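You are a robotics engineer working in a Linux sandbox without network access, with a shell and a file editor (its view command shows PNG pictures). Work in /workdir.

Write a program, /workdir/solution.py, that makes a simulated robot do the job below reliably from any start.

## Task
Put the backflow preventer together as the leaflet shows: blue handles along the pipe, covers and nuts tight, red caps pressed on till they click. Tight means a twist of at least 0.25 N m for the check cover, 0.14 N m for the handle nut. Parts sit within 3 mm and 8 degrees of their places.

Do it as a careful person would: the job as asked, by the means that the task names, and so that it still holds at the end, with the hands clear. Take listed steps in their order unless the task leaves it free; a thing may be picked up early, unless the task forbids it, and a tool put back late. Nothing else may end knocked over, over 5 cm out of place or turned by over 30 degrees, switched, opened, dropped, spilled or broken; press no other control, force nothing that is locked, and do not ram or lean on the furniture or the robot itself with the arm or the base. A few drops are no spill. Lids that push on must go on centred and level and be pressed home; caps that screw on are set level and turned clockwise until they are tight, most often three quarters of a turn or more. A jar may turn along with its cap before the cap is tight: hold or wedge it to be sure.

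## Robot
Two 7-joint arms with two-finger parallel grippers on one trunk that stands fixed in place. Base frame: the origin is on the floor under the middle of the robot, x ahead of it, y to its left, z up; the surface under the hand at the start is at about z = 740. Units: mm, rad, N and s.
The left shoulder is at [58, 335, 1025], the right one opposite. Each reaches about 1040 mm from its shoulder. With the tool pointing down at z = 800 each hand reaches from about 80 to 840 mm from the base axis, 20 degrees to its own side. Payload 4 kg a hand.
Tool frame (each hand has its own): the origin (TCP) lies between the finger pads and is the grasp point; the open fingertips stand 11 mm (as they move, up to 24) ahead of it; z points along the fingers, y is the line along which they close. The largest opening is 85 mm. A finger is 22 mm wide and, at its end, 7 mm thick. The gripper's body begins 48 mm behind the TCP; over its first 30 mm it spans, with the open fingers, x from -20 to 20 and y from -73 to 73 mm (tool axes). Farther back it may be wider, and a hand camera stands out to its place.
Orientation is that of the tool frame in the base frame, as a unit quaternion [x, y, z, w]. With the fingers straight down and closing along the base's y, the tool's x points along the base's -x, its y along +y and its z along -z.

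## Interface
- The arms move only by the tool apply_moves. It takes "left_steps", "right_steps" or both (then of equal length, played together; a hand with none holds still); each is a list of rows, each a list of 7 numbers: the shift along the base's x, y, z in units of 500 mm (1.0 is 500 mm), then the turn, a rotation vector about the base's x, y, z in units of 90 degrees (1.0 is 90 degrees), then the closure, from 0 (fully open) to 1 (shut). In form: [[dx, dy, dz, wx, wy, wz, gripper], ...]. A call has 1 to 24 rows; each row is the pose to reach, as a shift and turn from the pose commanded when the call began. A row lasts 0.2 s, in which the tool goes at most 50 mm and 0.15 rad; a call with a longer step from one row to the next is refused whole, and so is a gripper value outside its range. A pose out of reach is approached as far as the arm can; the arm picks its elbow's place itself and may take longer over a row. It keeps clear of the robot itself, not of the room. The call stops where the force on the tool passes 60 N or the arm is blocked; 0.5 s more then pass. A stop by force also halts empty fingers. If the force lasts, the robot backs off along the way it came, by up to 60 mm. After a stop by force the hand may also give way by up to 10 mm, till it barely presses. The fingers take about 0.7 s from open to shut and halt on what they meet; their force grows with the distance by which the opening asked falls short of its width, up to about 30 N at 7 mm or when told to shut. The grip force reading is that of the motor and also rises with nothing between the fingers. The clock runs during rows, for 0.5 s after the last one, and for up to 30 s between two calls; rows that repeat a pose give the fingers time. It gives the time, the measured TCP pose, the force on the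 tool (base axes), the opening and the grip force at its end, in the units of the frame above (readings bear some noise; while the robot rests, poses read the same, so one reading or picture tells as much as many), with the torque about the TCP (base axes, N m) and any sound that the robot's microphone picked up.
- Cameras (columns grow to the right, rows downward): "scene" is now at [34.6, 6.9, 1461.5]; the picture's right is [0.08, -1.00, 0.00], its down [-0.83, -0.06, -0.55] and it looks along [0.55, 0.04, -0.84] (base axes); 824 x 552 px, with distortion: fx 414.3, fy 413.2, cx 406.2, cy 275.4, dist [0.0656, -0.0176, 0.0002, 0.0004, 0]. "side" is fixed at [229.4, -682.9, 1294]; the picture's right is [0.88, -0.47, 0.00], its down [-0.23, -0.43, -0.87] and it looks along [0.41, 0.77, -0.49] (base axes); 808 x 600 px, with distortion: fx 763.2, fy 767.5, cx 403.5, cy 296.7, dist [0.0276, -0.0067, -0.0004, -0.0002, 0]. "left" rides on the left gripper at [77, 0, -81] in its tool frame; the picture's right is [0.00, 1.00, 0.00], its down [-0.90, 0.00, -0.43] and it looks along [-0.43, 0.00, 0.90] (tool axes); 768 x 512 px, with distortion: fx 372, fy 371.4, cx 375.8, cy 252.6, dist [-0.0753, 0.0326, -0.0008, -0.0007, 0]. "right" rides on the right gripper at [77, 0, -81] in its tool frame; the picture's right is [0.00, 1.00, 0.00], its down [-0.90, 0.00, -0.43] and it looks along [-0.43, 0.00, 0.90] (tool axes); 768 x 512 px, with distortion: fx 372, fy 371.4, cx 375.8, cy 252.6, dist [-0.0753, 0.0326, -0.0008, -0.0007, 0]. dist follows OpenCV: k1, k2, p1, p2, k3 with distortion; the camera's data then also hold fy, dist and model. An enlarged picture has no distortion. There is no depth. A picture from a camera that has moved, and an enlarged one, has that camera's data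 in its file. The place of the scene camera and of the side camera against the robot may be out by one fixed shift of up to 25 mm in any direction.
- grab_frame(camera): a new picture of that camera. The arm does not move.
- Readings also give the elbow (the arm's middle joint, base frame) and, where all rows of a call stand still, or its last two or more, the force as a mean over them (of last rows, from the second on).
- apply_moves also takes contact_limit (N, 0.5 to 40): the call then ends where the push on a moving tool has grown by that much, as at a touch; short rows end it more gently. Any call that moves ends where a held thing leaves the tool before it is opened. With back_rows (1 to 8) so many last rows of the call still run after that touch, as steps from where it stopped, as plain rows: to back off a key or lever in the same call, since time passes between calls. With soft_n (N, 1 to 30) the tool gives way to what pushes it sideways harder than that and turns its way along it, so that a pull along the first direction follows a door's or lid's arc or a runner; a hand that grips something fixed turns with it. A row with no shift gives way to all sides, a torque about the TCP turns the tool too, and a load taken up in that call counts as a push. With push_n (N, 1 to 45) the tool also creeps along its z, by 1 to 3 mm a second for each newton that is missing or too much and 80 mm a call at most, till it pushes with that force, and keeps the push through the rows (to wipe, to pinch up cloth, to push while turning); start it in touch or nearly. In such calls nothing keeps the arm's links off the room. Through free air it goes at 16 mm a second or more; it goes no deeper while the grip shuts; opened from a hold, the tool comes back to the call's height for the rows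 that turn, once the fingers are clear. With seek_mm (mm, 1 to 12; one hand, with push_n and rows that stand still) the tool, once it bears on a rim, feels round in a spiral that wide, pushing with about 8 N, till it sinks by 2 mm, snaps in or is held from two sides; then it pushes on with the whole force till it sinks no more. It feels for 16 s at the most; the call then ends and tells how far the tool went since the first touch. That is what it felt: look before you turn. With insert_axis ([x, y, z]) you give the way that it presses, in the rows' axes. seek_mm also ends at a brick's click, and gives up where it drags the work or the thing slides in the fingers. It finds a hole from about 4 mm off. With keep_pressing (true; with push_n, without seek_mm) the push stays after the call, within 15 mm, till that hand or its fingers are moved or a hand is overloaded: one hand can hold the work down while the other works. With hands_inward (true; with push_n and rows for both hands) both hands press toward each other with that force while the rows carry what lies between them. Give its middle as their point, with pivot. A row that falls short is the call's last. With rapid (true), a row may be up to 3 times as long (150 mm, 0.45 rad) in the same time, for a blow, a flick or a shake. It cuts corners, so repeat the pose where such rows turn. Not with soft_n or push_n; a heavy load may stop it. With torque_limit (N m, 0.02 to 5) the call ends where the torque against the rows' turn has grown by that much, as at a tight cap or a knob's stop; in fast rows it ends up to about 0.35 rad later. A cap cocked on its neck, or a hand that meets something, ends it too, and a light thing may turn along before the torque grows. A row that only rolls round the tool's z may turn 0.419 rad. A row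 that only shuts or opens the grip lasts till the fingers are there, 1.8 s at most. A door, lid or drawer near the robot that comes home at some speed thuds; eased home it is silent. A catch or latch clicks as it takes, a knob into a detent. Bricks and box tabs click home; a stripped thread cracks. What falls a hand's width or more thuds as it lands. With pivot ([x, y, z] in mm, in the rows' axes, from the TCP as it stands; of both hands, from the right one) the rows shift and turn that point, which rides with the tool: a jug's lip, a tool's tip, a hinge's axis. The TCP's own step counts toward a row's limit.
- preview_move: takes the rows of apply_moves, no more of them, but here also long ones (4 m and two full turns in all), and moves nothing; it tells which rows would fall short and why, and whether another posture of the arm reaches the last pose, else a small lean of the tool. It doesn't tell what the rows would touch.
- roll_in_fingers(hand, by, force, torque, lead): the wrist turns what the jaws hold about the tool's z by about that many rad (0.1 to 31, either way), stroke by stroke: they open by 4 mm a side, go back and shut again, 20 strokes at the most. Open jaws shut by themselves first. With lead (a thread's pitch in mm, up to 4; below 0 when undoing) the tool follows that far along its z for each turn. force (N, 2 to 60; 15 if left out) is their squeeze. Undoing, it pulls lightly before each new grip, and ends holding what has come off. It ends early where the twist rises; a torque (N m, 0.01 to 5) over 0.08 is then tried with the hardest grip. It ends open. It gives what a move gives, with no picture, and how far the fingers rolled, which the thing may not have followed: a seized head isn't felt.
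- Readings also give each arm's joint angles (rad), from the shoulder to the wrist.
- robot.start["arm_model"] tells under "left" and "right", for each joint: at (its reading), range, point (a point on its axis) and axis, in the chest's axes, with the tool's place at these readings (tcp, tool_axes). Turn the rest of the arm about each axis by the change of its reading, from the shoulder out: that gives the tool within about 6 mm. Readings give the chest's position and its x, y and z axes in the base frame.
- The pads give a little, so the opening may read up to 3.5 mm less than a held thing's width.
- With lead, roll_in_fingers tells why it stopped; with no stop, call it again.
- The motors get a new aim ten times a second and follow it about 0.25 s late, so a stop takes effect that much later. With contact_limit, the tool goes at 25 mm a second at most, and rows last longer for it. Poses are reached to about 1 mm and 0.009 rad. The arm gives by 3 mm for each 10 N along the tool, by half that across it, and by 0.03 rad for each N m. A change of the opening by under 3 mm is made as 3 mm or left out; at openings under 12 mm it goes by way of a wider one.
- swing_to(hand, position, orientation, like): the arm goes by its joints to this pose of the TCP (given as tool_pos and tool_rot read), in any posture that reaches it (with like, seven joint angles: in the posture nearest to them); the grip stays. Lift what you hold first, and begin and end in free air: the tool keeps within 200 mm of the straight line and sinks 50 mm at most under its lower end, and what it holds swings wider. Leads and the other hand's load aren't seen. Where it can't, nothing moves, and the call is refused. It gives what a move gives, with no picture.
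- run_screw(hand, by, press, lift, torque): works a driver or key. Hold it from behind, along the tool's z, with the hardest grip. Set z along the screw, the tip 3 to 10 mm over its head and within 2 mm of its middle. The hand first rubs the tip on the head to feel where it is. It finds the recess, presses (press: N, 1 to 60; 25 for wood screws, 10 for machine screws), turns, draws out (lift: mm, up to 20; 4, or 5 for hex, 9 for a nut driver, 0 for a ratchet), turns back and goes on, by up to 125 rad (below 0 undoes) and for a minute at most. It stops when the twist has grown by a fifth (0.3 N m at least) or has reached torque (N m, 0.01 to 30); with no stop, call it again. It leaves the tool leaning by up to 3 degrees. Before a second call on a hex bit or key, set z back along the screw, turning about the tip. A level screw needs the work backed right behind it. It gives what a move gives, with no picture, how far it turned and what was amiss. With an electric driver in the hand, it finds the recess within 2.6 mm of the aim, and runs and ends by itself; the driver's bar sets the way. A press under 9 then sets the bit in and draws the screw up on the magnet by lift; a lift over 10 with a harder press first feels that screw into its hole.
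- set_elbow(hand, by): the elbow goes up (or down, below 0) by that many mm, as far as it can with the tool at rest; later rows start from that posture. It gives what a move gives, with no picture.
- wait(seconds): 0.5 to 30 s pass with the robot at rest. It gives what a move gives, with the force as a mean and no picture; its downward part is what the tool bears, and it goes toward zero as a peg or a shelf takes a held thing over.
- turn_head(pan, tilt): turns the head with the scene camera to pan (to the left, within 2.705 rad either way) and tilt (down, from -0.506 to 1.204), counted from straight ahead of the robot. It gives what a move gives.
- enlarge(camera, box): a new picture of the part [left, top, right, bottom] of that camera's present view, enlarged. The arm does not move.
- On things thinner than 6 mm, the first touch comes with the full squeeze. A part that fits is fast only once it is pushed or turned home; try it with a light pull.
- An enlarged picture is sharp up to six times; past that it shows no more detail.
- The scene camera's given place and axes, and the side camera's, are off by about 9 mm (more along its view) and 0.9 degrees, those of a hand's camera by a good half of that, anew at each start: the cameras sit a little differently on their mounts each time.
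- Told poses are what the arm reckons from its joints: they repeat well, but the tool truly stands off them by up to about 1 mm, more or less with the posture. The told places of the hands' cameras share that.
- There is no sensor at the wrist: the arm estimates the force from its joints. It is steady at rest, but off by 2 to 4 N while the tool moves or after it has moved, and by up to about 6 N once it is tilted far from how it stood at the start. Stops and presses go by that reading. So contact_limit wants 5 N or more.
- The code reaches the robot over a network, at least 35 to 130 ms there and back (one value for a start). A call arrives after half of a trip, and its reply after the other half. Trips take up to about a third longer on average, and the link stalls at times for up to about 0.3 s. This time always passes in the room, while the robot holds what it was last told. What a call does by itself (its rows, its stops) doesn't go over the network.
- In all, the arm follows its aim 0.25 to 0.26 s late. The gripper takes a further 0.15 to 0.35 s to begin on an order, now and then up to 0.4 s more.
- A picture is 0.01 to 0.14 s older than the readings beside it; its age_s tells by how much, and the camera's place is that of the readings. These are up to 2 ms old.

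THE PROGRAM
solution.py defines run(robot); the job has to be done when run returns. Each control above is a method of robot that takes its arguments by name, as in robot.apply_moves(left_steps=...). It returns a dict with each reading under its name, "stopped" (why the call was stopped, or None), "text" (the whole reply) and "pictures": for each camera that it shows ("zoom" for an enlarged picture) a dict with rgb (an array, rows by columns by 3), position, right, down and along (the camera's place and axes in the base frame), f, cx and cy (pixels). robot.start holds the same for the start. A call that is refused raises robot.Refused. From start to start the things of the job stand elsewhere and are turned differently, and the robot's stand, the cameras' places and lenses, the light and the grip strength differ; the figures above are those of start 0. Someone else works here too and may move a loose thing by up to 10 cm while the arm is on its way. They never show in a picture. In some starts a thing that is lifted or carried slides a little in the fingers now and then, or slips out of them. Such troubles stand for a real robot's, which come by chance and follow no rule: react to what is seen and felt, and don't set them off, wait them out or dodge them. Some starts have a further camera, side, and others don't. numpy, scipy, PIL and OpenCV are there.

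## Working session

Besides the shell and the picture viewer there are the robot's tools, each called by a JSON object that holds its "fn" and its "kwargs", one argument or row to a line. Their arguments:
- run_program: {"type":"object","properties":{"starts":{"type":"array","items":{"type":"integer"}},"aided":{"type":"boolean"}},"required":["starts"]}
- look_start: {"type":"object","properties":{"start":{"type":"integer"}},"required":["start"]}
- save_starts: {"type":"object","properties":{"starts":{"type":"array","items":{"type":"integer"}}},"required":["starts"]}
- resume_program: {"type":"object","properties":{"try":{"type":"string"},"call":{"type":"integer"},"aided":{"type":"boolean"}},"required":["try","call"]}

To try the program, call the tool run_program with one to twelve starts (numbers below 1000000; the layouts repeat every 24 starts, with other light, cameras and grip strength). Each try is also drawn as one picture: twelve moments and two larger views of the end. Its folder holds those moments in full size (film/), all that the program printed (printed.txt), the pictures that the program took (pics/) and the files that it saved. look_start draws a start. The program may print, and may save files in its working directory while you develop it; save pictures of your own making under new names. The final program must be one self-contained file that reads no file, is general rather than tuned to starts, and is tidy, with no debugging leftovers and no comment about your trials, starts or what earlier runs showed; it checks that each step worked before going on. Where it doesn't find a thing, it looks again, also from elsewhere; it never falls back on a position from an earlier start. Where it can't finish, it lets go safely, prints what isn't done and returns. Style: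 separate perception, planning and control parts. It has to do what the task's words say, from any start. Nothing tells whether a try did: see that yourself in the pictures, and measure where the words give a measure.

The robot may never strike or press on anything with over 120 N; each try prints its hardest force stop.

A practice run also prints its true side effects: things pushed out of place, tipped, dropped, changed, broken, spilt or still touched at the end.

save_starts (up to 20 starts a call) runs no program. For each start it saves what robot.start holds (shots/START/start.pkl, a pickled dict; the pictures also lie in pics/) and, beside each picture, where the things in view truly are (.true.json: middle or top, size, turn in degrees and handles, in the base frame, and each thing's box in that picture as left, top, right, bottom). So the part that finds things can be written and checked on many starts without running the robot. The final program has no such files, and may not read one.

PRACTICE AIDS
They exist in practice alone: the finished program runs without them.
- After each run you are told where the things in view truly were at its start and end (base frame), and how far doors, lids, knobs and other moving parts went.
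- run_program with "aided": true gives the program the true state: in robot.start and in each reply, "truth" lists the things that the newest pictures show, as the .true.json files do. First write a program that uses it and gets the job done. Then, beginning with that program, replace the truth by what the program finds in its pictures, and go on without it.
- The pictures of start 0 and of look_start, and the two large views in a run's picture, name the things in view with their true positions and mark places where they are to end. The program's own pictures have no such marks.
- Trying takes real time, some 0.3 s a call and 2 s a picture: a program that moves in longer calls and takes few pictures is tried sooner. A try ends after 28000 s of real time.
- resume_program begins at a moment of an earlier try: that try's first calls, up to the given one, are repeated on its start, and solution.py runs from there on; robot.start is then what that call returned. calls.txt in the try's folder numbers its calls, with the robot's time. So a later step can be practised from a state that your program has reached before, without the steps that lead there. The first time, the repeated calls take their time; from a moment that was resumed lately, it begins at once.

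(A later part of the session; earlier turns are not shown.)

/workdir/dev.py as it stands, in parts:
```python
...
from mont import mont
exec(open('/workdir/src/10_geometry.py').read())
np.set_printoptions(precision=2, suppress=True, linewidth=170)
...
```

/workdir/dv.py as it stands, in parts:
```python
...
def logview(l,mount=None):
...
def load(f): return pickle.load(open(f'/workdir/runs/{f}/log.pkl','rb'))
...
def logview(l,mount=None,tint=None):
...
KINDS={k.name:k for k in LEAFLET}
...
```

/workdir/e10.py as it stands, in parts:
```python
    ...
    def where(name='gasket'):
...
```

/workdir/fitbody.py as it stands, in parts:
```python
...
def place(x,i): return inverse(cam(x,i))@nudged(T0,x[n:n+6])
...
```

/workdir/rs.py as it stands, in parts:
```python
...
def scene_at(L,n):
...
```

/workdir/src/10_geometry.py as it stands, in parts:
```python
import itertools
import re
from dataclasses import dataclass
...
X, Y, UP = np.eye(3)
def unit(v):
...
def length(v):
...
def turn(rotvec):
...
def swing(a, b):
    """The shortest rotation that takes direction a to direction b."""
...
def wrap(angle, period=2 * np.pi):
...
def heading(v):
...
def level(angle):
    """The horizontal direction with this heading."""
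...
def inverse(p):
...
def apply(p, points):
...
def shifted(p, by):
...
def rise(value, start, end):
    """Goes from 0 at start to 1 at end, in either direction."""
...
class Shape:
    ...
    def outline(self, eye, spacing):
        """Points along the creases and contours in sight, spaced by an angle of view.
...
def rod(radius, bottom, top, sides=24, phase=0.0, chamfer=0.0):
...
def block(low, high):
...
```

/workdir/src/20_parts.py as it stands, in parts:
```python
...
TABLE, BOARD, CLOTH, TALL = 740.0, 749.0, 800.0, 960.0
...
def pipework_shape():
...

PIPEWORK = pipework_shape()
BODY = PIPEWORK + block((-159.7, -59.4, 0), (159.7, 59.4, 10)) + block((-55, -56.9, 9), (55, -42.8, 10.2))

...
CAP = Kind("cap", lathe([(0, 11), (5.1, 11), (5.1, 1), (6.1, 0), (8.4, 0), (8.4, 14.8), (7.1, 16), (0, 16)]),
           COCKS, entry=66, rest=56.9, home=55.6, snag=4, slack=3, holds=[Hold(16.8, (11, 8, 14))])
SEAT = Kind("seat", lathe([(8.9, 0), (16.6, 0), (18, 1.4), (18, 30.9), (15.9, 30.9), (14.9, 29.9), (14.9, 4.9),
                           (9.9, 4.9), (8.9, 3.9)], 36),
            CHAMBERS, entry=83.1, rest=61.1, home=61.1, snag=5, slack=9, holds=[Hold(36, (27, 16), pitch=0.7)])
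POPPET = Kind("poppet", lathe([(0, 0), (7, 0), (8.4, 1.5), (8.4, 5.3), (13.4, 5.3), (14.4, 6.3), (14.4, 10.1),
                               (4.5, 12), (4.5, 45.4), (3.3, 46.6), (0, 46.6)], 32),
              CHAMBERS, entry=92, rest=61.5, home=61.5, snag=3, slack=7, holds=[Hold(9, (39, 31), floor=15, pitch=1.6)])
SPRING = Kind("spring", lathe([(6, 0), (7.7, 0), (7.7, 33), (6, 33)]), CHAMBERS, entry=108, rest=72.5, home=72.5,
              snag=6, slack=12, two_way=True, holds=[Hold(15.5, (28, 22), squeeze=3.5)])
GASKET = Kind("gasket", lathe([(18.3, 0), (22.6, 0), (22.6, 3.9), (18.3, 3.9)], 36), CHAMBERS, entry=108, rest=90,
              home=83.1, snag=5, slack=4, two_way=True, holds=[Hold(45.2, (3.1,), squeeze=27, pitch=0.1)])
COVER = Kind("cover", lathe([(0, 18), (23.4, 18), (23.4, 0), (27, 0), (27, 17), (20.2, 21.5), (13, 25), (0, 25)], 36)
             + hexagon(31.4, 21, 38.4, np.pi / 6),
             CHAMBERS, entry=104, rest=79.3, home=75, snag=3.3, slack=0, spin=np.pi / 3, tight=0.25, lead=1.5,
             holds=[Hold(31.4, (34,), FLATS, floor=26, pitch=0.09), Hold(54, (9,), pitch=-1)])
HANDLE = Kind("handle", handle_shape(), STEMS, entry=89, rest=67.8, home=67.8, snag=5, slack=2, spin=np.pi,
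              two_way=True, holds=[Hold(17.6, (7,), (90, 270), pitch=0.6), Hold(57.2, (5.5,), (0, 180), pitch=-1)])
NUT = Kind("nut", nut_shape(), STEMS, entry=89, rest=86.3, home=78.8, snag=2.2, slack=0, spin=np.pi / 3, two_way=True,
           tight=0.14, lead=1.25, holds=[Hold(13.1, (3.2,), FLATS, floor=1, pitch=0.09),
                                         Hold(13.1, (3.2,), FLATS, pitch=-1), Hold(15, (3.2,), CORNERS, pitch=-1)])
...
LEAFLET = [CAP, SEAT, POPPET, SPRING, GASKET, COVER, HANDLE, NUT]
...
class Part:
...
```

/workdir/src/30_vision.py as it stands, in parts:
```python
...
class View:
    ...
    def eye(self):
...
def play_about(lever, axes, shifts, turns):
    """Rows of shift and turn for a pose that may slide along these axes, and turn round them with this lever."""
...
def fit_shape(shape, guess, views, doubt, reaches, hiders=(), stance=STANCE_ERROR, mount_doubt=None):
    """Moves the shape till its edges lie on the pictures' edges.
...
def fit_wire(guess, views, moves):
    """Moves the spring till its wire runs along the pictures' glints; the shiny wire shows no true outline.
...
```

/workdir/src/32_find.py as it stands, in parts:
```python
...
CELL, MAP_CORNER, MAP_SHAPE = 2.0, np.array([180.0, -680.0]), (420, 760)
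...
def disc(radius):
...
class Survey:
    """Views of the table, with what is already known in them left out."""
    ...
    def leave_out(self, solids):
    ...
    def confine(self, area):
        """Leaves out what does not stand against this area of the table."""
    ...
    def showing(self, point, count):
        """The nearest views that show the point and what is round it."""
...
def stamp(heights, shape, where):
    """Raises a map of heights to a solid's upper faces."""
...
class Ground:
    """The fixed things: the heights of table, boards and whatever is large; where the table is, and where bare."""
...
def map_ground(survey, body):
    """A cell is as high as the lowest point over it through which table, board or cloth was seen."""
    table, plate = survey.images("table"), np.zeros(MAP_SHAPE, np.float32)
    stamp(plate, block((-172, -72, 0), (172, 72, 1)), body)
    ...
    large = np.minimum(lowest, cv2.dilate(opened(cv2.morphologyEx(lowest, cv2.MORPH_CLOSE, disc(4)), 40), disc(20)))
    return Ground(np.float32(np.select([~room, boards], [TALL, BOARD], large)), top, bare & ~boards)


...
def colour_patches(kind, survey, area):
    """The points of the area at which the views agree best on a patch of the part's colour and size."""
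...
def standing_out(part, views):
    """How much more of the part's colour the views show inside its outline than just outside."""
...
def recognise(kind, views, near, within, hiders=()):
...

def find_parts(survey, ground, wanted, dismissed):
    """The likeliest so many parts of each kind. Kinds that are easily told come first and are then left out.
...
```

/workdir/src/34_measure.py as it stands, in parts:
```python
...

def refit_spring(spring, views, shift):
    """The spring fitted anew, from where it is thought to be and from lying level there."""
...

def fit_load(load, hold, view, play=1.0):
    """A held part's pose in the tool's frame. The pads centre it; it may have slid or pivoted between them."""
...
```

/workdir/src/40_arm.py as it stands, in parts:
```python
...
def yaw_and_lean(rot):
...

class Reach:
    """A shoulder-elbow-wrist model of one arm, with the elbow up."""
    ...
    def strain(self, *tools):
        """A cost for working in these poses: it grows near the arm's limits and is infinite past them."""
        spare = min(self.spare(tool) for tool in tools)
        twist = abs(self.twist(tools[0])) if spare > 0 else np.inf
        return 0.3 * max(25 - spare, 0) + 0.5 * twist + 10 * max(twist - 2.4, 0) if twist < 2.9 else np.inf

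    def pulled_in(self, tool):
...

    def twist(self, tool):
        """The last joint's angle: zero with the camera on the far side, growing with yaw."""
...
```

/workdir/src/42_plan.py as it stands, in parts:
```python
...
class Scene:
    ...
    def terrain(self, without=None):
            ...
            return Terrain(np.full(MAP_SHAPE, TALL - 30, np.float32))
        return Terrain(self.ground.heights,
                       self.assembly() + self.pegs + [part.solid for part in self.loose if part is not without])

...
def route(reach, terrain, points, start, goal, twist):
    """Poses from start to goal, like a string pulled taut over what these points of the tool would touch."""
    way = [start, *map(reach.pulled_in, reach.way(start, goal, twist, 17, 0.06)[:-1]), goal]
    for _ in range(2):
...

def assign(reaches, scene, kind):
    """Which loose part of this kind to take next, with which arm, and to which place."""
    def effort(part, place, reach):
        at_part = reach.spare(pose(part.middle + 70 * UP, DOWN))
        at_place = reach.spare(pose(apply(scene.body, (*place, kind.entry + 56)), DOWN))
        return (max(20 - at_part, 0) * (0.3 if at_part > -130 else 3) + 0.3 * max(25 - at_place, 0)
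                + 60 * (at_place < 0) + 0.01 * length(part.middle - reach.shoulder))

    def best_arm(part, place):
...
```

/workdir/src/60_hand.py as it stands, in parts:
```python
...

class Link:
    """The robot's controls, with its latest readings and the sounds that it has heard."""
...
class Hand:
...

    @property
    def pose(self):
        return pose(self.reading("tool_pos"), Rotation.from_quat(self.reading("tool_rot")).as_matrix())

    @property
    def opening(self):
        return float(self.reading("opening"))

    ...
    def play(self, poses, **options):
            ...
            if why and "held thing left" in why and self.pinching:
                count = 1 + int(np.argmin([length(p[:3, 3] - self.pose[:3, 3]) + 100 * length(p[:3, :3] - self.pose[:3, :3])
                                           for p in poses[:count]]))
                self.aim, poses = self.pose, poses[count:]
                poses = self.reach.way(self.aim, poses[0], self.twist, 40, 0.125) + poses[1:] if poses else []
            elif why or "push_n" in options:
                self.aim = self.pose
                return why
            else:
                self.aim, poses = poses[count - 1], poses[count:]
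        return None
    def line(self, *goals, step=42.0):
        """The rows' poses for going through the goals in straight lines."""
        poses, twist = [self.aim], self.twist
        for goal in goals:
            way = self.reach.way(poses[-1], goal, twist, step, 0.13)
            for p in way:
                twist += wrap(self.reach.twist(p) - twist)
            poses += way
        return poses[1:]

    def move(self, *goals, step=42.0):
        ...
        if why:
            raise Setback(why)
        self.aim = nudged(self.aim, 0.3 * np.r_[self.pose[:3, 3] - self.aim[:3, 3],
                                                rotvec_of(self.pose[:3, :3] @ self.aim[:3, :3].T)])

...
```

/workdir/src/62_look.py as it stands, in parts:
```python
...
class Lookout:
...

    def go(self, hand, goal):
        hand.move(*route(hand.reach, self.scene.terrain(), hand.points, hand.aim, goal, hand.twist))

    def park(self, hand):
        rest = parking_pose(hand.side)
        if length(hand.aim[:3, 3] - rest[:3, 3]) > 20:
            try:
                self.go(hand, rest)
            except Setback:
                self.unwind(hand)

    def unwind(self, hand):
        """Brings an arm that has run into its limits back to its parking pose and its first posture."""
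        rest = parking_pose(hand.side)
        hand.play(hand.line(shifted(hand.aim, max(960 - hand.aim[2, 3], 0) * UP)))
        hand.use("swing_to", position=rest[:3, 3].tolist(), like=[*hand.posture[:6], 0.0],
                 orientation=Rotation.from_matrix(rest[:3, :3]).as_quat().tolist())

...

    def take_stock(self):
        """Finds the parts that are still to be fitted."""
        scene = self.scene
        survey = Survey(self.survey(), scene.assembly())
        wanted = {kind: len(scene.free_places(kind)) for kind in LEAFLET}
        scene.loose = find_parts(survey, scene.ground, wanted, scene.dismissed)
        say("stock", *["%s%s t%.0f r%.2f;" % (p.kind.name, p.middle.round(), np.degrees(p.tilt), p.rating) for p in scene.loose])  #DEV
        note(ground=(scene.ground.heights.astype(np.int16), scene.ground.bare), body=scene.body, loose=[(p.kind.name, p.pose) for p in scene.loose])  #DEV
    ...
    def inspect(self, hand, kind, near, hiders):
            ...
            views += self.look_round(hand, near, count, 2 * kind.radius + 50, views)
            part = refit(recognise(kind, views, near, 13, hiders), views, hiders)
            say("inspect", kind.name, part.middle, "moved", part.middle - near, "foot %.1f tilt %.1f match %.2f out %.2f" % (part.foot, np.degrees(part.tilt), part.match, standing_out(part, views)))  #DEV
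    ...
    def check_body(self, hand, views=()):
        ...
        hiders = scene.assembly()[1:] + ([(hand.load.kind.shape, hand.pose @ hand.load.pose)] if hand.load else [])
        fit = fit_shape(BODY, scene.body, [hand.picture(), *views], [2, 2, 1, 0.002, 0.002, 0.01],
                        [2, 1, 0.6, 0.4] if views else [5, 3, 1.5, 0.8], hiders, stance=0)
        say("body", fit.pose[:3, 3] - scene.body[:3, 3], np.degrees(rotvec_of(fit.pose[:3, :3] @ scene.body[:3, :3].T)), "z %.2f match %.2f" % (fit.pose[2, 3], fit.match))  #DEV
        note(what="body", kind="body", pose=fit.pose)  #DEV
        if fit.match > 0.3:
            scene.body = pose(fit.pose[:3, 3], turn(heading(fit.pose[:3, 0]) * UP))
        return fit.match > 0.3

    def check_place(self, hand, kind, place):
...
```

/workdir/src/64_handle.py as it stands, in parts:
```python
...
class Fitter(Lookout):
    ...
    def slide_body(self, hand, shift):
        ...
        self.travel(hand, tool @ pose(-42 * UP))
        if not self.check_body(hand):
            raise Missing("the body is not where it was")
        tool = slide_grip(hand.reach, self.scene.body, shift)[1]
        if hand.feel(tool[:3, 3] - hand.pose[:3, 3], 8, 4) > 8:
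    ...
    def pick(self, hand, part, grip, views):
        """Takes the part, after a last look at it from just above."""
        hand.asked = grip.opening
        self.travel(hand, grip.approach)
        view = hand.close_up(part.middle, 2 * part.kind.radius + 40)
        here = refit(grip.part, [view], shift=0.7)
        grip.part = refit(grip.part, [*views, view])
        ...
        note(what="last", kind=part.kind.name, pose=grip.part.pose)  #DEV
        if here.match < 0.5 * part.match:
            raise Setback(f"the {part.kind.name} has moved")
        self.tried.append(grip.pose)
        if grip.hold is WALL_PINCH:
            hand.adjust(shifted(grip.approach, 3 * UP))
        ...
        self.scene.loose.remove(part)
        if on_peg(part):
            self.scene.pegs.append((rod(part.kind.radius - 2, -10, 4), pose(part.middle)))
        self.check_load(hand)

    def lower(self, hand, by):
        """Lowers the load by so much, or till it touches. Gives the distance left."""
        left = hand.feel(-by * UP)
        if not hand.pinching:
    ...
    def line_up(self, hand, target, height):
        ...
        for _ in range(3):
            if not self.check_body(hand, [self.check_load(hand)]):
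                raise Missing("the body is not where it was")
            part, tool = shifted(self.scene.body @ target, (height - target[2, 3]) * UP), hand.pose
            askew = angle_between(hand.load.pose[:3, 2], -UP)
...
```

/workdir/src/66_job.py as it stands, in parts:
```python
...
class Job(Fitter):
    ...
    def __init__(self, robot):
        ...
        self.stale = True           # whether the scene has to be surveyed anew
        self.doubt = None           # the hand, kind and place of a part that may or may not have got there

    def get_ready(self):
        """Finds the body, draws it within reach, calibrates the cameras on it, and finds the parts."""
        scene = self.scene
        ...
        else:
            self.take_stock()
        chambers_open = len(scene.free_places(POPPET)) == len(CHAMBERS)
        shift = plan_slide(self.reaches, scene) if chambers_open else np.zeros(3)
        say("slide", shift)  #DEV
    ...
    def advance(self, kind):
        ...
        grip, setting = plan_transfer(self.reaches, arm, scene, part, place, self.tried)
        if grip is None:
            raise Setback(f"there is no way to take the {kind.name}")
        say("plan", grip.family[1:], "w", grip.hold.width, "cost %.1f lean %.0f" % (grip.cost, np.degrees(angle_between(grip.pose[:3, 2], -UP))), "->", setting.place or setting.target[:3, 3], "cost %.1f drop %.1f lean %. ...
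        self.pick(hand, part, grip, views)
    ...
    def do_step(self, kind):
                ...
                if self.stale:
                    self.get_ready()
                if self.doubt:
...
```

```bash
cd /workdir && for r in runs/023_* runs/024_*; do echo "$r"; grep -h "^  \." $r/say.txt | python3 -c "
import sys,re
out=[]
for l in sys.stdin:
    m=re.search(r'q\[([-\d.]+), ([-\d.]+), ([-\d.]+)\]',l)
    if m and float(m.group(2))<0.3: out.append(l.split()[0]+':'+m.group(2))
print(len(out),' '.join(out[:40]))
"; done; cat show.py
```

```text
runs/023_start25
19 .387:0.2 .388:0.1 .390:0.1 .391:0.1 .392:0.1 .393:0.1 .394:0.1 .396:-0.1 .398:-0.1 .401:-0.2 .404:-0.2 .405:-0.2 .406:-0.2 .407:-0.2 .408:-0.2 .732:0.2 .734:0.2 .735:0.2 .736:0.2
runs/023_start26
24 .255:0.2 .256:0.0 .258:0.0 .259:0.0 .260:0.0 .261:0.1 .307:0.0 .309:-0.0 .310:-0.1 .311:-0.1 .312:0.0 .420:0.2 .422:0.2 .425:0.2 .426:0.1 .427:0.1 .428:0.2 .429:0.2 .440:0.1 .442:0.1 .443:0.1 .444:0.1 .445:0.1 .446:0.2
runs/023_start29
13 .356:0.2 .358:0.2 .359:0.1 .360:0.1 .361:0.1 .362:0.2 .364:0.2 .366:0.2 .369:0.2 .370:0.1 .371:0.1 .372:0.2 .373:0.2
runs/024_start28
106 .420:-0.7 .422:-0.7 .425:-0.7 .426:-0.8 .427:-0.7 .430:-0.7 .431:-0.8 .432:-0.7 .435:-0.7 .436:-0.7 .437:-0.7 .440:-0.7 .441:-0.7 .442:-0.9 .443:-0.9 .444:-0.9 .445:-1.0 .446:-1.4 .448:-1.0 .450:-1.4 .451:-1.8 .453:-1.9 .455:-1.9 .457:-1.9 .459:-1.9 .461:-1.9 .463:-1.9 .465:-1.9 .467:-1.9 .469:-1.9 .471:-1.9 .473:-1.9 .475:-1.9 .477:-1.9 .479:-1.9 .480:-1.9 .481:-1.9 .482:-1.9 .483:-1.9 .484:-1.9
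runs/024_start31
147 .155:-0.7 .156:-0.7 .157:-0.7 .158:-0.7 .159:-0.9 .160:-1.3 .161:-1.3 .162:-1.5 .163:-2.1 .164:-2.1 .165:-1.9 .166:-2.1 .167:-2.1 .168:-2.0 .169:-2.0 .170:-2.0 .171:-2.0 .172:-2.1 .173:-2.1 .174:-2.0 .175:-2.1 .176:-2.1 .177:-2.0 .178:-2.1 .179:-2.0 .180:-2.0 .181:-2.0 .182:-2.0 .183:-2.0 .184:-2.0 .185:-2.0 .186:-2.0 .187:-2.0 .188:-2.1 .189:-1.7 .190:-1.7 .215:-2.1 .216:-2.0 .217:-2.0 .218:-2.0
runs/024_start33
11 .215:-0.1 .217:-0.1 .218:-0.1 .219:-0.1 .220:-0.0 .385:0.1 .387:0.1 .388:0.1 .389:0.1 .390:0.1 .391:0.1
runs/024_start39
14 .187:0.2 .190:0.2 .191:0.2 .192:0.2 .193:0.2 .194:0.2 .383:0.2 .385:0.2 .386:0.2 .387:0.2 .388:0.2 .525:0.2 .526:0.2 .527:0.2
runs/024_start42
5 .239:0.1 .241:0.1 .242:0.1 .243:0.1 .244:0.1
runs/024_start46
33 .256:0.2 .258:0.2 .259:0.2 .260:0.2 .261:0.2 .391:-0.2 .393:-0.3 .394:-0.3 .395:-0.3 .396:-0.2 .421:0.1 .422:0.0 .423:0.0 .424:0.2 .475:0.2 .476:0.2 .495:0.1 .497:0.1 .498:0.1 .499:0.1 .500:0.1 .501:0.1 .539:0.2 .541:0.2 .542:0.1 .543:0.1 .544:0.1 .545:0.2 .552:0.2 .553:0.2 .554:0.2 .555:0.2 .556:0.2
"""show RUN n1 n2 ... : logged pictures (by call number) with their fits"""
from dv import *
def picture(l,size=(480,320),raw=False):
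    v=logview(l); items=[]
    for f in l.get('fits',[]):
        if 'kind' in f and not raw: items.append((BODY if f['kind']=='body' else KINDS[f['kind']].shape,f['pose']))
    im=cv2.resize(draw(v,items[-2:],1,7),size,interpolation=cv2.INTER_AREA)
    cv2.putText(im,'%d %s'%(l['n'],l['tag']),(4,16),0,.5,(255,255,255),2); cv2.putText(im,'%d %s'%(l['n'],l['tag']),(4,16),0,.5,(0,0,0),1); return im
if __name__=='__main__':
    L=load(sys.argv[1]); ims=[]
    for a in sys.argv[2:]:
        raw=a.endswith('r'); a=a.rstrip('r')
        lo,hi=(a.split('-')*2)[:2] if '-' in a else (a,a)
        ims+=[picture(l,raw=raw) for l in L if int(lo)<=l['n']<=int(hi)]
    ims+=[ims[0]*0]*(-len(ims)%3)
    cv2.imwrite('tmp/a.png',np.vstack([np.hstack(ims[k:k+3]) for k in range(0,len(ims),3)]))
```

```bash
cd /workdir && cp -r src src_024b && python3 - <<'EOF'
import re
def sub(f,a,b,n=1):
    s=open(f).read(); assert s.count(a)>=1,(f,a); open(f,'w').write(s.replace(a,b) if n==0 else s.replace(a,b,n))
# ---- arm
f='src/40_arm.py'; s=open(f).read()
i=s.index('    def twist(self, tool):')
s=s[:i]+'''    def hinge(self, tool):
        """The wrist's axis of bending, as long as the sine of the bend; and that axis with the hand hanging down."""
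        return (np.cross(tool[:3, 2], unit(self.wrist(tool) - self.elbow(tool))),
                np.cross(level(self.azimuth(self.wrist(tool))), UP))

    def twist(self, tool):
        """The last joint's angle: zero with the camera on the far side, growing with yaw."""
        hinge, across = self.hinge(tool)
        hinge = hinge * np.sign(hinge @ across) + 0.1 * across
        return -float(np.arctan2(hinge @ tool[:3, 0], hinge @ tool[:3, 1]))

    def laps(self, start, goal, twist):
        """The whole turns to add to the short way from start to goal, for the last joint to stay in its range."""
        twist += wrap(self.twist(start) - twist)
        twist += (wrap(yaw_and_lean(goal[:3, :3])[0] - yaw_and_lean(start[:3, :3])[0])
                  - wrap(self.azimuth(self.wrist(goal)) - self.azimuth(self.wrist(start))))
        return round((self.twist(goal) - twist) / (2 * np.pi))
'''
s=s.replace('''class Reach:''','''def between(start, goal, step, turn_step, laps=0):
    """Poses along the straight line from start to goal, which turn the short way round and so many laps more."""
    (yaw0, lean0), (yaw1, lean1) = yaw_and_lean(start[:3, :3]), yaw_and_lean(goal[:3, :3])
    shift, by = goal[:3, 3] - start[:3, 3], wrap(yaw1 - yaw0) + 2 * np.pi * laps
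    count = int(np.ceil(max(length(shift) / step, np.hypot(by, length(lean1 - lean0)) / turn_step, 1)))
    return [pose(start[:3, 3] + shift * t, tool_rot(yaw0 + by * t, lean0 + (lean1 - lean0) * t))
            for t in np.arange(1, count + 1) / count]


class Reach:''')
s=s.replace('''        """A cost for working in these poses: it grows near the arm's limits and is infinite past them."""
        spare = min(self.spare(tool) for tool in tools)
        twist = abs(self.twist(tools[0])) if spare > 0 else np.inf
        return 0.3 * max(25 - spare, 0) + 0.5 * twist + 10 * max(twist - 2.4, 0) if twist < 2.9 else np.inf
''','''        """A cost for working in these poses. It grows near the arm's limits and with a wrist bent backward."""
        spare = min(self.spare(tool) for tool in tools)
        twist = abs(self.twist(tools[0])) if spare > 0 else np.inf
        if twist > 2.9:
            return np.inf
        return (0.3 * max(25 - spare, 0) + 0.5 * twist + 10 * max(twist - 2.4, 0)
                + 40 * max(-0.1 - np.dot(*self.hinge(tools[0])), 0))
''')
open(f,'w').write(s)
f='src/42_plan.py'
sub(f,'''    way = [start, *map(reach.pulled_in, reach.way(start, goal, twist, 17, 0.06)[:-1]), goal]''',
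'''    way = [start, *map(reach.pulled_in, between(start, goal, 17, 0.06, reach.laps(start, goal, twist))[:-1]), goal]''')
sub(f,'''        return Terrain(self.ground.heights,
                       self.assembly() + self.pegs + [part.solid for part in self.loose if part is not without])''',
'''        pegs = [peg for peg in self.pegs if without is None or length((peg[1][:3, 3] - without.middle)[:2]) > 20]
        loose = [part.solid for part in self.loose if part is not without]
        return Terrain(self.ground.heights, self.assembly() + pegs + loose)''')
sub(f,'''def assign(reaches, scene, kind):
    """Which loose part of this kind to take next, with which arm, and to which place."""
    def effort(part, place, reach):
        at_part = reach.spare(pose(part.middle + 70 * UP, DOWN))
        at_place = reach.spare(pose(apply(scene.body, (*place, kind.entry + 56)), DOWN))
        return (max(20 - at_part, 0) * (0.3 if at_part > -130 else 3) + 0.3 * max(25 - at_place, 0)
                + 60 * (at_place < 0) + 0.01 * length(part.middle - reach.shoulder))
''','''def assign(reaches, scene, kind, baffled):
    """Which loose part of this kind to take next, with which arm, and to which place.

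    baffled lists the arms that have found no way to take a part, each with where that part was."""
    def effort(part, place, reach):
        at_part = reach.spare(pose(part.middle + 70 * UP, DOWN))
        at_place = reach.spare(pose(apply(scene.body, (*place, kind.entry + 56)), DOWN))
        return (max(20 - at_part, 0) * (0.3 if at_part > -130 else 3) + 0.3 * max(25 - at_place, 0)
                + 60 * (at_place < 0) + 0.01 * length(part.middle - reach.shoulder)
                + sum(150 for arm, point in baffled if arm is reach and length(point - part.middle) < 15))
''')
f='src/60_hand.py'
sub(f,'''class Link:''','''class Unreachable(Setback):
    """The arm has run into its limits."""


def setback_for(stop):
    """The setback that goes with the robot's reason for stopping."""
    return (Unreachable if "out of reach" in stop else Missing if "held thing left" in stop else Setback)(stop)


class Link:''')
sub(f,'''    @property
    def pinching(self):''','''    @property
    def flipped(self):
        """Whether the forearm has rolled over, which leaves the wrist little room to move."""
        return abs(self.reading("joint angles")[4]) > 2.0

    @property
    def pinching(self):''')
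sub(f,'''                count = 1 + int(np.argmin([length(p[:3, 3] - self.pose[:3, 3]) + 100 * length(p[:3, :3] - self.pose[:3, :3])
                                           for p in poses[:count]]))
                self.aim, poses = self.pose, poses[count:]
                poses = self.reach.way(self.aim, poses[0], self.twist, 40, 0.125) + poses[1:] if poses else []
''','''                self.aim = self.pose
                count = 1 + int(np.argmin([length((p - self.aim) * (100, 100, 100, 1)) for p in poses[:count]]))
                poses = self.line(*poses[count:count + 1]) + poses[count + 1:]
''')
sub(f,'''        poses, twist = [self.aim], self.twist
        for goal in goals:
            way = self.reach.way(poses[-1], goal, twist, step, 0.13)
            for p in way:
                twist += wrap(self.reach.twist(p) - twist)
            poses += way
        return poses[1:]
''','''        return [p for start, goal in zip((self.aim, *goals), goals) for p in between(start, goal, step, 0.13)]
''')
sub(f,'''        if why:
            raise Setback(why)
        self.aim''','''        if why:
            raise setback_for(why)
        self.aim''')
sub(f,'''            raise Setback(why)
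        return max(''','''            raise Unreachable(why)
        return max(''')
f='src/62_look.py'
sub(f,'''    def go(self, hand, goal):
        hand.move(*route(hand.reach, self.scene.terrain(), hand.points, hand.aim, goal, hand.twist))

    def park(self, hand):
        rest = parking_pose(hand.side)
        if length(hand.aim[:3, 3] - rest[:3, 3]) > 20:
            try:
                self.go(hand, rest)
            except Setback:
                self.unwind(hand)
''','''    def go(self, hand, goal):
        """Moves the hand over all that is in its way; if the arm gets tangled, once more from its first posture."""
        def follow_route():
            hand.move(*route(hand.reach, self.scene.terrain(), hand.points, hand.aim, goal, hand.twist))

        with contextlib.suppress(Unreachable):
            follow_route()
            if not hand.flipped:
                return
        self.unwind(hand)
        follow_route()

    def park(self, hand):
        rest = parking_pose(hand.side)
        if length(hand.aim[:3, 3] - rest[:3, 3]) > 20:
            self.go(hand, rest)
''')
sub('src/10_geometry.py','import itertools\n','import contextlib\nimport itertools\n')
# ---- ground
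f='src/32_find.py'
sub(f,'''    return Ground(np.float32(np.select([~room, boards], [TALL, BOARD], large)), top, bare & ~boards)''',
'''    ramp = 2 * CELL * np.arange(MAP_SHAPE[0])[:, None]
    large = np.where(large > CLOTH + 40, np.minimum.accumulate(large - ramp) + ramp, large)
    return Ground(np.float32(np.select([~room, boards], [TALL, BOARD], large)), top, bare & ~boards)''')
sub(f,'''    """A cell is as high as the lowest point over it through which table, board or cloth was seen."""''',
'''    """A cell is as high as the lowest point over it through which table, board or cloth was seen.
    What is taller than the cloth is the leaflet, which leans away from the robot."""''')
EOF
grep -n "tall = " src/32_find.py; grep -n "baffled\|assign(" src/*.py t_plan.py; grep -n "stock\|survey body" runs/024_start28/say.txt | cut -c1-300 | tail -8
```

```text
265:    tall = (ground.heights > BOARD) & (cv2.dilate(ground.heights, disc(60)) > CLOTH + 40)
src/42_plan.py:159:def assign(reaches, scene, kind, baffled):
src/42_plan.py:162:    baffled lists the arms that have found no way to take a part, each with where that part was."""
src/42_plan.py:168:                + sum(150 for arm, point in baffled if arm is reach and length(point - part.middle) < 15))
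src/66_job.py:69:        seen, arm, place = assign(self.reaches, scene, kind)
t_plan.py:24:            t0=time.time(); p,arm,place=assign(R,sc,k); grip,se=plan_transfer(R,arm,sc,p,place,[])
17:survey body [636.02 207.42 740.  ] 3.4254059799739003 0.6733698739482638
62:survey body [576.85 153.57 739.96] 6.197858024798731 0.6211874230100304
63:stock cover[626. 483. 768.] t0 r0.68; cover[ 599. -210.  770.] t0 r0.62; handle[ 683. -128.  754.] t0 r0.82; handle[675. 603. 751.] t93 r0.80; poppet[457. 382. 763.] t0 r0.87; poppet[530.  -7. 751.] t102 r0.66; cap[778. -49. 747.] t84 r0.73; cap[709. 444. 759.] t0 r0.73; cap[761. -88. 757.] t0 r0
697:survey body [576.93 153.2  740.01] 6.209703177578914 0.6575796968588608
698:stock cover[627. 484. 768.] t0 r0.78; cover[ 598. -210.  768.] t0 r0.68; handle[675. 603. 750.] t90 r0.84; cap[778. -47. 749.] t88 r0.81; gasket[616. 381. 759.] t0 r0.55; gasket[ 614. -100.  761.] t0 r0.53; spring[ 463. -143.  756.] t0 r0.58; spring[412. -41. 757.] t3 r0.54; nut[681. 530. 763.] 
```

```bash
cd /workdir && python3 - <<'EOF'
def sub(f,a,b,n=1):
    s=open(f).read(); assert s.count(a)>=1,(f,a); open(f,'w').write(s.replace(a,b) if n==0 else s.replace(a,b,n))
f='src/32_find.py'; s=open(f).read()
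i=s.index('def find_parts(')
s=s[:i]+'''def candidates(kind, survey, area, count):
    """What may be parts of this kind in an area of the map, each with its rating."""
    rated = []
    for point in itertools.islice(colour_patches(kind, survey, area), count):
        views = survey.showing(point, 4)
        if views:
            part = recognise(kind, views, point, 10, survey.known[:1])
            rated.append((part.match * (0.3 + standing_out(part, views)), part))
    return rated


def strays(kind, views, assembly):
    """What may be parts of this kind that have fallen onto the plate."""
    body, area = assembly[0][1], np.zeros(MAP_SHAPE, np.float32)
    stamp(area, block((-166, -66, 0), (166, 66, 1)), body)
    return candidates(kind, Survey(views, [(FITTINGS, body), *assembly[1:]]), area > 0, 6)


def find_parts(survey, ground, wanted, dismissed, others=()):
    """The likeliest so many parts of each kind, among those in the survey and these other candidates.

    Kinds that are easily told come first and are then left out. A part comes later where a closer look
    has found none before."""
    def rank(rating, part):
        return -rating * 0.5 ** sum(old.kind is part.kind and length(old.middle - part.middle) < 15
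                                    for old in dismissed)

    tall = (ground.heights > BOARD) & (cv2.dilate(ground.heights, disc(80)) > CLOTH + 40)
    survey.confine(cv2.erode(np.uint8(ground.top), disc(6)))
    area = cv2.erode(np.uint8(ground.top), disc(40), borderValue=0) & cv2.erode(np.uint8(~tall), disc(12))
    parts = []
    for kind in (COVER, HANDLE, POPPET, CAP, SEAT, GASKET, SPRING, NUT):
        rated = candidates(kind, survey, area, wanted[kind] and wanted[kind] + 6)
        chosen = []
        for rating, part in sorted(rated + [pair for pair in others if pair[1].kind is kind], key=lambda p: rank(*p)):
            part.rating = rating  #DEV
            if rating > 0.22 and all(length((other.middle - part.middle)[:2]) > 12 for other in chosen):
                chosen.append(part)
        find_parts.extra[kind] = chosen[wanted[kind]:]  #DEV
        parts += chosen[:wanted[kind]]
        survey.leave_out([part.solid for part in chosen[:wanted[kind]]])
    return parts
find_parts.extra = {}  #DEV
'''
open(f,'w').write(s)
sub('src/20_parts.py','''PIPEWORK = pipework_shape()
BODY = PIPEWORK + block((-159.7, -59.4, 0), (159.7, 59.4, 10)) + block((-55, -56.9, 9), (55, -42.8, 10.2))''',
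'''FITTINGS = pipework_shape() + block((-55, -56.9, 9), (55, -42.8, 10.2))
BODY = FITTINGS + block((-159.7, -59.4, 0), (159.7, 59.4, 10))''')
EOF
grep -n PIPEWORK src/*.py
cat > t_stray.py <<'EOF'
from rs import *
run,n=sys.argv[1],int(sys.argv[2]); L=load(run)
S=[l for l in L if l['tag']=='survey' and l['n']<=n and l['box'] is None][-12:]
print([l['n'] for l in S])
views=[logview(l) for l in S]; sc=scene_at(L,n)
fitted=[]
for l in L:
    if l['n']<=n:
        for f in l.get('fits',[]):
            if f.get('what')=='place' and any(sits_home(Part(KINDS[f['kind']],f['pose']),sc.body,p) for p in KINDS[f['kind']].places): fitted.append((KINDS[f['kind']].shape,f['pose']))
print(len(fitted))
for k in sys.argv[3:]:
    t=time.time()
    print(k,['%s t%.0f m%.2f r%.2f'%(apply(inverse(sc.body),p.middle).round(),np.degrees(p.tilt),p.match,r) for r,p in strays(KINDS[k],views,[(BODY,sc.body)]+fitted)],'%.1fs'%(time.time()-t))
EOF
python3 t_stray.py 024_start28 600 nut spring gasket cap seat poppet handle cover
```

```text
[569, 571, 573, 575, 577, 579, 582, 584, 586, 588, 590, 592]
24
nut ['[-109.  -42.   18.] t13 m0.72 r0.72', '[127.  -8.   9.] t61 m0.20 r0.10', '[-117.   23.   20.] t50 m0.19 r0.10', '[-11.   5.   5.] t44 m0.21 r0.10', '[102. -24.  21.] t60 m0.30 r0.15', '[ 8. -1.  6.] t89 m0.33 r0.16'] 1.6s
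spring ['[-112.  -31.   15.] t67 m0.44 r0.28', '[113. -22.  15.] t49 m0.25 r0.14', '[-132.   15.   17.] t46 m0.24 r0.12', '[ 14. -31.  27.] t81 m0.34 r0.16', '[-72. -25.  23.] t73 m0.30 r0.15', '[21. 22. 42.] t13 m0.22 r0.09'] 1.0s
gasket ['[132. -15.  19.] t45 m0.22 r0.10', '[ 8. -8. 10.] t16 m0.20 r0.07', '[-125.   -2.   23.] t57 m0.29 r0.09', '[-3. 18. 19.] t55 m0.22 r0.09', '[42. -3. 15.] t28 m0.26 r0.10', '[-77.  10.  14.] t27 m0.20 r0.08'] 1.3s
cap [] 0.2s
seat ['[-96. -52.  21.] t67 m0.37 r0.15', '[26. 37. 15.] t85 m0.13 r0.04', '[-130.   12.   29.] t0 m0.23 r0.07', '[-75.  24.  27.] t101 m0.18 r0.06'] 1.0s
poppet [] 0.3s
handle [] 0.4s
cover [] 0.4s
```

```bash
cd /workdir && grep -h "at place" runs/02[2-4]_*/say.txt | awk '{k=$3; m=$(NF-1); a[k]=a[k]" "m($NF=="HOME"?"":"*")} END{for(k in a) print k":"a[k]}'; echo; grep -h "^last look" runs/02[3-4]_*/say.txt | awk '{print $4}' | sort -n | head -20 | tr '\n' ' '; echo; grep -h "^load" runs/02[3-4]_*/say.txt | sed 's/shift.*match/ /' | awk '{a[$2]=a[$2]" "$NF} END{for(k in a) print k":"a[k]}' | cut -c1-330
```

```text
0.01 0.02 0.07 0.08 0.18 0.32 0.35 0.41 0.43 0.44 0.47 0.47 0.48 0.49 0.50 0.51 0.52 0.52 0.53 0.54 
poppet: 0.77 0.71 0.77 0.78 0.52 0.55 0.56 0.84 0.75 0.77 0.77 0.82 0.72 0.79 0.76 0.52 0.54 0.80 0.76 0.84 0.78 0.80 0.79 0.75 0.72 0.77 0.81 0.82 0.73 0.78 0.72 0.83 0.80 0.78 0.72
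cap: 0.69 0.79 0.71 0.71 0.69 0.70 0.68 0.70 0.69 0.63 0.67 0.63 0.67 0.74 0.70 0.72 0.75 0.75 0.67 0.73 0.75 0.70 0.63 0.58 0.64 0.75 0.75 0.83 0.70 0.73 0.73 0.75 0.73 0.75 0.79 0.78 0.63 0.67 0.78 0.75 0.74 0.74 0.72 0.72 0.67 0.70 0.75 0.82 0.78 0.85 0.70 0.68
nut: 0.87 0.94 0.92 0.86 0.94 0.93 0.91 0.92 0.95 0.95 0.93 0.92 0.94 0.94 0.97 0.91 0.67 0.91 0.95 0.94 0.92 0.96 0.93 0.96 0.94 0.85 0.85 0.83 0.97 0.96 0.91 0.96 0.94 0.93 0.93 0.98 0.94 0.88
gasket: 0.40 0.59 0.60 0.43 0.39 0.43 0.47 0.49 0.53 0.52 0.53 0.49 0.45 0.49 0.53 0.51 0.52 0.40 0.49 0.49 0.56 0.52 0.56 0.19 0.36 0.57 0.60 0.53 0.60
seat: 0.77 0.76 0.65 0.73 0.76 0.72 0.70 0.74 0.74 0.71 0.71 0.76 0.73 0.76 0.69 0.76 0.74 0.71 0.77 0.77 0.74 0.76 0.71 0.69 0.81 0.79 0.76 0.75 0.69 0.80 0.82 0.81 0.76 0.78
spring: 0.60 0.63 0.59 0.57 0.59 0.62 0.64 0.54 0.67 0.65 0.58 0.54 0.50 0.54 0.55 0.54 0.57 0.52 0.61 0.63 0.59 0.69 0.66 0.67 0.66 0.62 0.57 0.68 0.66 0.62 0.62 0.63 0.61 0.49 0.58 0.56 0.57 0.54 0.52 0.57
handle: 0.66 0.65 0.64 0.68 0.51 0.54 0.57 0.53 0.73 0.66 0.65 0.65 0.62 0.58 0.58 0.68 0.70 0.69 0.63 0.70 0.72 0.73 0.64 0.63 0.63 0.68 0.67 0.67 0.68 0.65 0.69 0.66 0.61 0.57 0.57 0.60 0.67 0.67 0.66 0.67 0.72 0.66
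cover: 0.65 0.78 0.80 0.75 0.69 0.81 0.72 0.75 0.71 0.81 0.80 0.78 0.79 0.62 0.77 0.69 0.80 0.80 0.68 0.75 0.77 0.81 0.80 0.81 0.73 0.85 0.65 0.75 0.72 0.83 0.70 0.81 0.77 0.77 0.74 0.81 0.75 0.82awk: cmd. line:1: error: attempt to use non-function `m' in function call
```

```bash
cd /workdir && python3 - <<'EOF'
def sub(f,a,b,n=1):
    s=open(f).read(); assert s.count(a)>=1,(f,a); open(f,'w').write(s.replace(a,b) if n==0 else s.replace(a,b,n))
f='src/34_measure.py'; s=open(f).read()
i,j=s.index('def refit_spring('),s.index('def fit_load(')
s=s[:i]+'''def refit_wire(spring, views, shift):
    """The spring fitted by its wire: from where it is thought to be, and if that fails from lying level there."""
    def fit_from(guess):
        lever = -guess[:3, :3] @ SPRING.middle
        return fit_wire(guess, views, play_about(lever, np.eye(3), [2.5 * shift] * 3, [0.17 * shift] * 3))

    fit, axis = fit_from(spring.pose), spring.pose[:3, 2]
    middle = spring.middle - UP * min(abs(axis[2]) * SPRING.middle[2], spring.middle[2] - TABLE - 7.7)
    for by in np.radians([0, 30, -30, 60, -60, 90]) if shift > 1 else ():
        if fit.match < 0.45 or (by == 0 and 0.1 < abs(axis[2]) < 0.95):
            lying = pose(middle, swing(UP, level(heading(axis) + by))) @ pose(-SPRING.middle)
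            fit = max(fit, fit_from(lying), key=lambda fit: fit.match)
    found = Part(SPRING, fit.pose, fit.match)
    return Part(SPRING, pose(found.middle - SPRING.middle), fit.match) if np.sin(found.tilt) < 0.04 else found


def refit_outline(part, views, hiders, shift):
    """The part fitted by its outline. One that stands straight is kept so; one sunk in a surface is put back on it."""
    lean, reaches = 0.05 if part.tilt > 0.02 else 1e-3, [2, 1, 0.6, 0.4]
    fit = fit_shape(part.kind.shape, part.pose, views, [shift, shift, shift, lean, lean, 0.05], reaches, hiders)
    found = Part(part.kind, fit.pose, fit.match)
    for surface in (TABLE, BOARD):
        if 0.7 < surface - found.foot < 5:
            fit = fit_shape(part.kind.shape, shifted(found.pose, (surface - found.foot) * UP), views,
                            [shift, shift, 0.01, lean / 5, lean / 5, 0.05], reaches, hiders)
            return Part(part.kind, fit.pose, fit.match)
    return found


def refit(part, views, hiders=(), shift=1.5):
    """The part fitted anew, from a pose that is out by about this shift."""
    found = refit_outline(part, views, hiders, shift)
    if part.kind is not SPRING:
        return found
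    by_wire = refit_wire(part, views, shift)
    return found if found.tilt < 0.02 and found.match > by_wire.match else by_wire


def find_near(kind, views, near, hiders):
    """The part that close-ups show near a point. It must stand out by its colour as well as fit their edges."""
    part = refit(recognise(kind, views, near, 13, hiders), views, hiders)
    part.match *= rise(standing_out(part, views), 0.02, 0.14)
    return part


def convincing(part):
    """Whether a fit is good enough to act on."""
    return part.match > (0.5 if part.kind is NUT else 0.36)


def refit_body(body, views, hiders):
    """The body fitted to views from one place: from where it was, and if that fits badly from round there too."""
    best = fit_shape(BODY, body, views, [2, 2, 1, 0.002, 0.002, 0.01],
                     [2, 1, 0.6, 0.4] if len(views) > 1 else [5, 3, 1.5, 0.8], hiders, stance=0)
    for shift in (0 * X, X, -X, Y, -Y):
        if best.match < 0.5:
            rough = fit_shape(BODY, shifted(body, 6 * shift), views[:1], [6, 6, 0.5, 0.002, 0.002, 0.04],
                              [10, 6, 3, 1.5], hiders, stance=0)
            fit = fit_shape(BODY, rough.pose, views, [2, 2, 1, 0.002, 0.002, 0.01], [2, 1, 0.6, 0.4], hiders, stance=0)
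            best = max(best, fit, key=lambda fit: fit.match)
    return best


'''+s[j:]
open(f,'w').write(s)
f='src/62_look.py'
sub(f,'''part = refit(recognise(kind, views, near, 13, hiders), views, hiders)''','''part = find_near(kind, views, near, hiders)''')
sub(f,'''        fit = fit_shape(BODY, scene.body, [hand.picture(), *views], [2, 2, 1, 0.002, 0.002, 0.01],
                        [2, 1, 0.6, 0.4] if views else [5, 3, 1.5, 0.8], hiders, stance=0)
''','''        fit = refit_body(scene.body, [hand.picture(), *views], hiders)
''')
sub(f,'''        if fit.match > 0.3:
            scene.body = pose(fit.pose[:3, 3], turn(heading(fit.pose[:3, 0]) * UP))
        return fit.match > 0.3
''','''        if fit.match < 0.38:
            raise Missing("the body is not where it was")
        scene.body = pose(fit.pose[:3, 3], turn(heading(fit.pose[:3, 0]) * UP))
''')
sub(f,'''    def take_stock(self):
        """Finds the parts that are still to be fitted."""
        scene = self.scene
        survey = Survey(self.survey(), scene.assembly())
        wanted = {kind: len(scene.free_places(kind)) for kind in LEAFLET}
        scene.loose = find_parts(survey, scene.ground, wanted, scene.dismissed)
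''','''    def take_stock(self, lost=None):
        """Finds the parts that are still to be fitted. Those of the lost kind are sought on the plate too."""
        scene, views = self.scene, self.survey()
        wanted = {kind: len(scene.free_places(kind)) for kind in LEAFLET}
        scene.loose = find_parts(Survey(views, scene.assembly()), scene.ground, wanted, scene.dismissed,
                                 strays(lost, views, scene.assembly()) if lost else [])
''')
f='src/64_handle.py'
sub(f,'''        if not self.check_body(hand):
            raise Missing("the body is not where it was")
''','''        self.check_body(hand)
''',0)
sub(f,'''            if not self.check_body(hand, [self.check_load(hand)]):
                raise Missing("the body is not where it was")
''','''            self.check_body(hand, [self.check_load(hand)])
''')
sub(f,'''        hand.asked = grip.opening
        self.travel(hand, grip.approach)
''','''        hand.asked = grip.opening
        self.tried.append(grip.pose)
        self.travel(hand, grip.approach)
''')
sub(f,'''        if here.match < 0.5 * part.match:
            raise Setback(f"the {part.kind.name} has moved")
        self.tried.append(grip.pose)
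''','''        if here.match < min(0.5 * part.match, 0.3):
            raise Setback(f"the {part.kind.name} has moved")
''')
sub(f,'''        if on_peg(part):
            self.scene.pegs.append((rod(part.kind.radius - 2, -10, 4), pose(part.middle)))
        self.check_load(hand)
''','''        self.check_load(hand)
        self.tried.pop()
        if on_peg(part):
            self.scene.pegs.append((rod(part.kind.radius - 2, -10, 4), pose(part.middle)))
''')
f='src/66_job.py'
sub(f,'''        self.doubt = None           # the hand, kind and place of a part that may or may not have got there
''','''        self.doubt = None           # the hand, kind and place of a part that may or may not have got there
        self.baffled = []           # the arms that found no way to take a part, each with where that part was
''')
sub(f,'''    def get_ready(self):
        """Finds the body, draws it within reach, calibrates the cameras on it, and finds the parts."""''','''    def get_ready(self, kind):
        """Finds the body, draws it within reach, calibrates the cameras on it, and finds the parts."""''')
sub(f,'''        else:
            self.take_stock()
''','''        else:
            self.take_stock(lost=kind)
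''')
sub(f,'self.get_ready()','self.get_ready(kind)')
sub(f,'assign(self.reaches, scene, kind)','assign(self.reaches, scene, kind, self.baffled)')
sub(f,'''        if grip is None:
''','''        if grip is None:
            self.baffled.append((hand.reach, part.middle))
''')
EOF
sed -i 's/assign(R,sc,k)/assign(R,sc,k,[])/' t_plan.py; cat t_plan.py t_inv.py t_wire.py
```

```text
from dv import *
import truth as T
st=pickle.load(open('shots/0/start.pkl','rb'))
R=[Reach(st['arm_model'][s],np.array(st['chest position'])) for s in ('left','right')]
def scene_of(s):
    B,h,bare,P=pickle.load(open(f'tmp/world{s}.pkl','rb'))
    sc=Scene(); sc.ground=Ground(h,None,bare); sc.body=B; sc.loose=[Part(KINDS[n],p) for n,p in P]
    for p in sc.loose:
        if p.kind is NUT: p.pose=pose([*p.middle[:2],757.5],turn(heading(p.pose[:3,0])*UP))
        if p.kind is GASKET: p.pose=pose([*p.middle[:2],759.2])
        elif p.foot<TABLE+3: p.pose[2,3]+=TABLE-p.foot
        elif abs(p.foot-BOARD)<3.5: p.pose[2,3]+=BOARD-p.foot
    return sc
if __name__=='__main__':
  for s in map(int,sys.argv[1:]):
    sc=scene_of(s); t0=time.time(); d=plan_slide(R,sc)
    g=[slide_grip(r,sc.body,d) for r in R]
    print(s,'body',sc.body[:2,3].round(),'yaw %.0f'%np.degrees(heading(sc.body[:3,0])),'slide',d[:2],'margin %.0f->%.0f'%(reach_margin(R,sc.body),reach_margin(R,shifted(sc.body,d))),'grip',np.round([x[0] for x in g]),'%.1fs'%(time.time()-t0))
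    foot=np.zeros(MAP_SHAPE,np.float32); stamp(foot,block((-174,-74,0),(174,74,1)),sc.body); sc.ground.bare|=foot>0
    sc.body=shifted(sc.body,d); out=[]
    for k in LEAFLET:
        for _ in range(7):
            if not sc.parts(k): break
            t0=time.time(); p,arm,place=assign(R,sc,k,[]); grip,se=plan_transfer(R,arm,sc,p,place,[])
            sc.loose.remove(p)
            if grip is None: out.append('%s NOGRIP %s t%.0f'%(k.name,p.middle.round(),np.degrees(p.tilt))); continue
            tool=se.target@grip.tool; lean=lambda t:np.degrees(angle_between(t[:3,2],-UP))
            o='%s%s'%(k.name[:3],'LR'[arm])
            if lean(grip.pose)>1 or lean(tool)>1 or se.place is None or grip.cost>12: o+='(t%.0f %s pick%.0f/%.0f set%.0f/%.0f drop%.1f%s %.1fs)'%(np.degrees(p.tilt),grip.family[1:],lean(grip.pose),grip.cost,lean(tool),se.cost,se.drop,'' if se.place else ' RELAY %s'%se.target[:2,3],time.time()-t0)
            else: o+=str(grip.family[2:]).replace(' ','')
            out.append(o)
            if se.place: sc.fitted[k,place]=pose((*place,k.home))
            else: sc.loose.append(Part(k,se.target))
    print('    ',' '.join(out),flush=True)
from dv import *
import truth as T
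cal=pickle.load(open('tmp/cal.pkl','rb'))
def world(s):
    L=load(f'022_start{s}'); V=[logview(l,cal[s,l['cam']]) for l in L]
    B=find_body(Survey(V)).pose; S=Survey(V,[(BODY,B)]); return V,B,Survey(V,[(BODY,B)]),map_ground(S,B)
if __name__=='__main__':
  for s in map(int,sys.argv[1:]):
    V,B,S,g=world(s); t0=time.time()
    P=find_parts(S,g,{k:len(k.places) for k in LEAFLET},[]); out=[]
    for k in LEAFLET:
        th=[t for t in T.things(s) if t['name'].endswith(k.name)]; o=k.name[:4]; hit=0
        for r in [p for p in P if p.kind is k]:
            t=min(th,key=lambda t:length(r.middle-t['centre'])); d=length(r.middle-t['centre']); hit+=d<12; tl=np.degrees(r.tilt)
            o+=' %.2f'%r.rating+(('[d%.0f]'%d if d>3 else '')+('[t%d:%d]'%(tl,t['tilt']) if abs(tl-t['tilt'])>6 else '') if d<12 else '(%d,%d t%d)'%(*r.middle[:2],tl))
        e=find_parts.extra[k]
        out.append(o+(' MISS' if hit<len(th) else '')+(' >%.2f'%e[0].rating if e else ''))
    print(s,' | '.join(out),round(time.time()-t0),'s',flush=True)
    pickle.dump((B,g.heights,g.bare,[(p.kind.name,p.pose) for p in P]),open(f'tmp/world{s}.pkl','wb'))
from rs import *
import truth as T
for run in sys.argv[1:]:
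    L=load(run); s=int(run.split('start')[1]); th=[t for t in T.things(s) if 'spring' in t['name']]
    for i,l in enumerate(L):
        for f in l.get('fits',[]):
            if f.get('kind')=='spring' and f['what'] in ('inspect','last'):
                V=[logview(x) for x in L[i-f.get('views',1)+1:i+1]]; p=Part(SPRING,f['pose']) if f['what']=='inspect' else q
                q=refit(p,V,shift=1.5 if f['what']=='inspect' else .7); t=min(th,key=lambda t:length(q.middle-t['centre']))
                print(s,l['n'],len(V),(q.middle-t['centre']).round(1),'t%.1f'%np.degrees(q.tilt),'m%.2f'%q.match)
```

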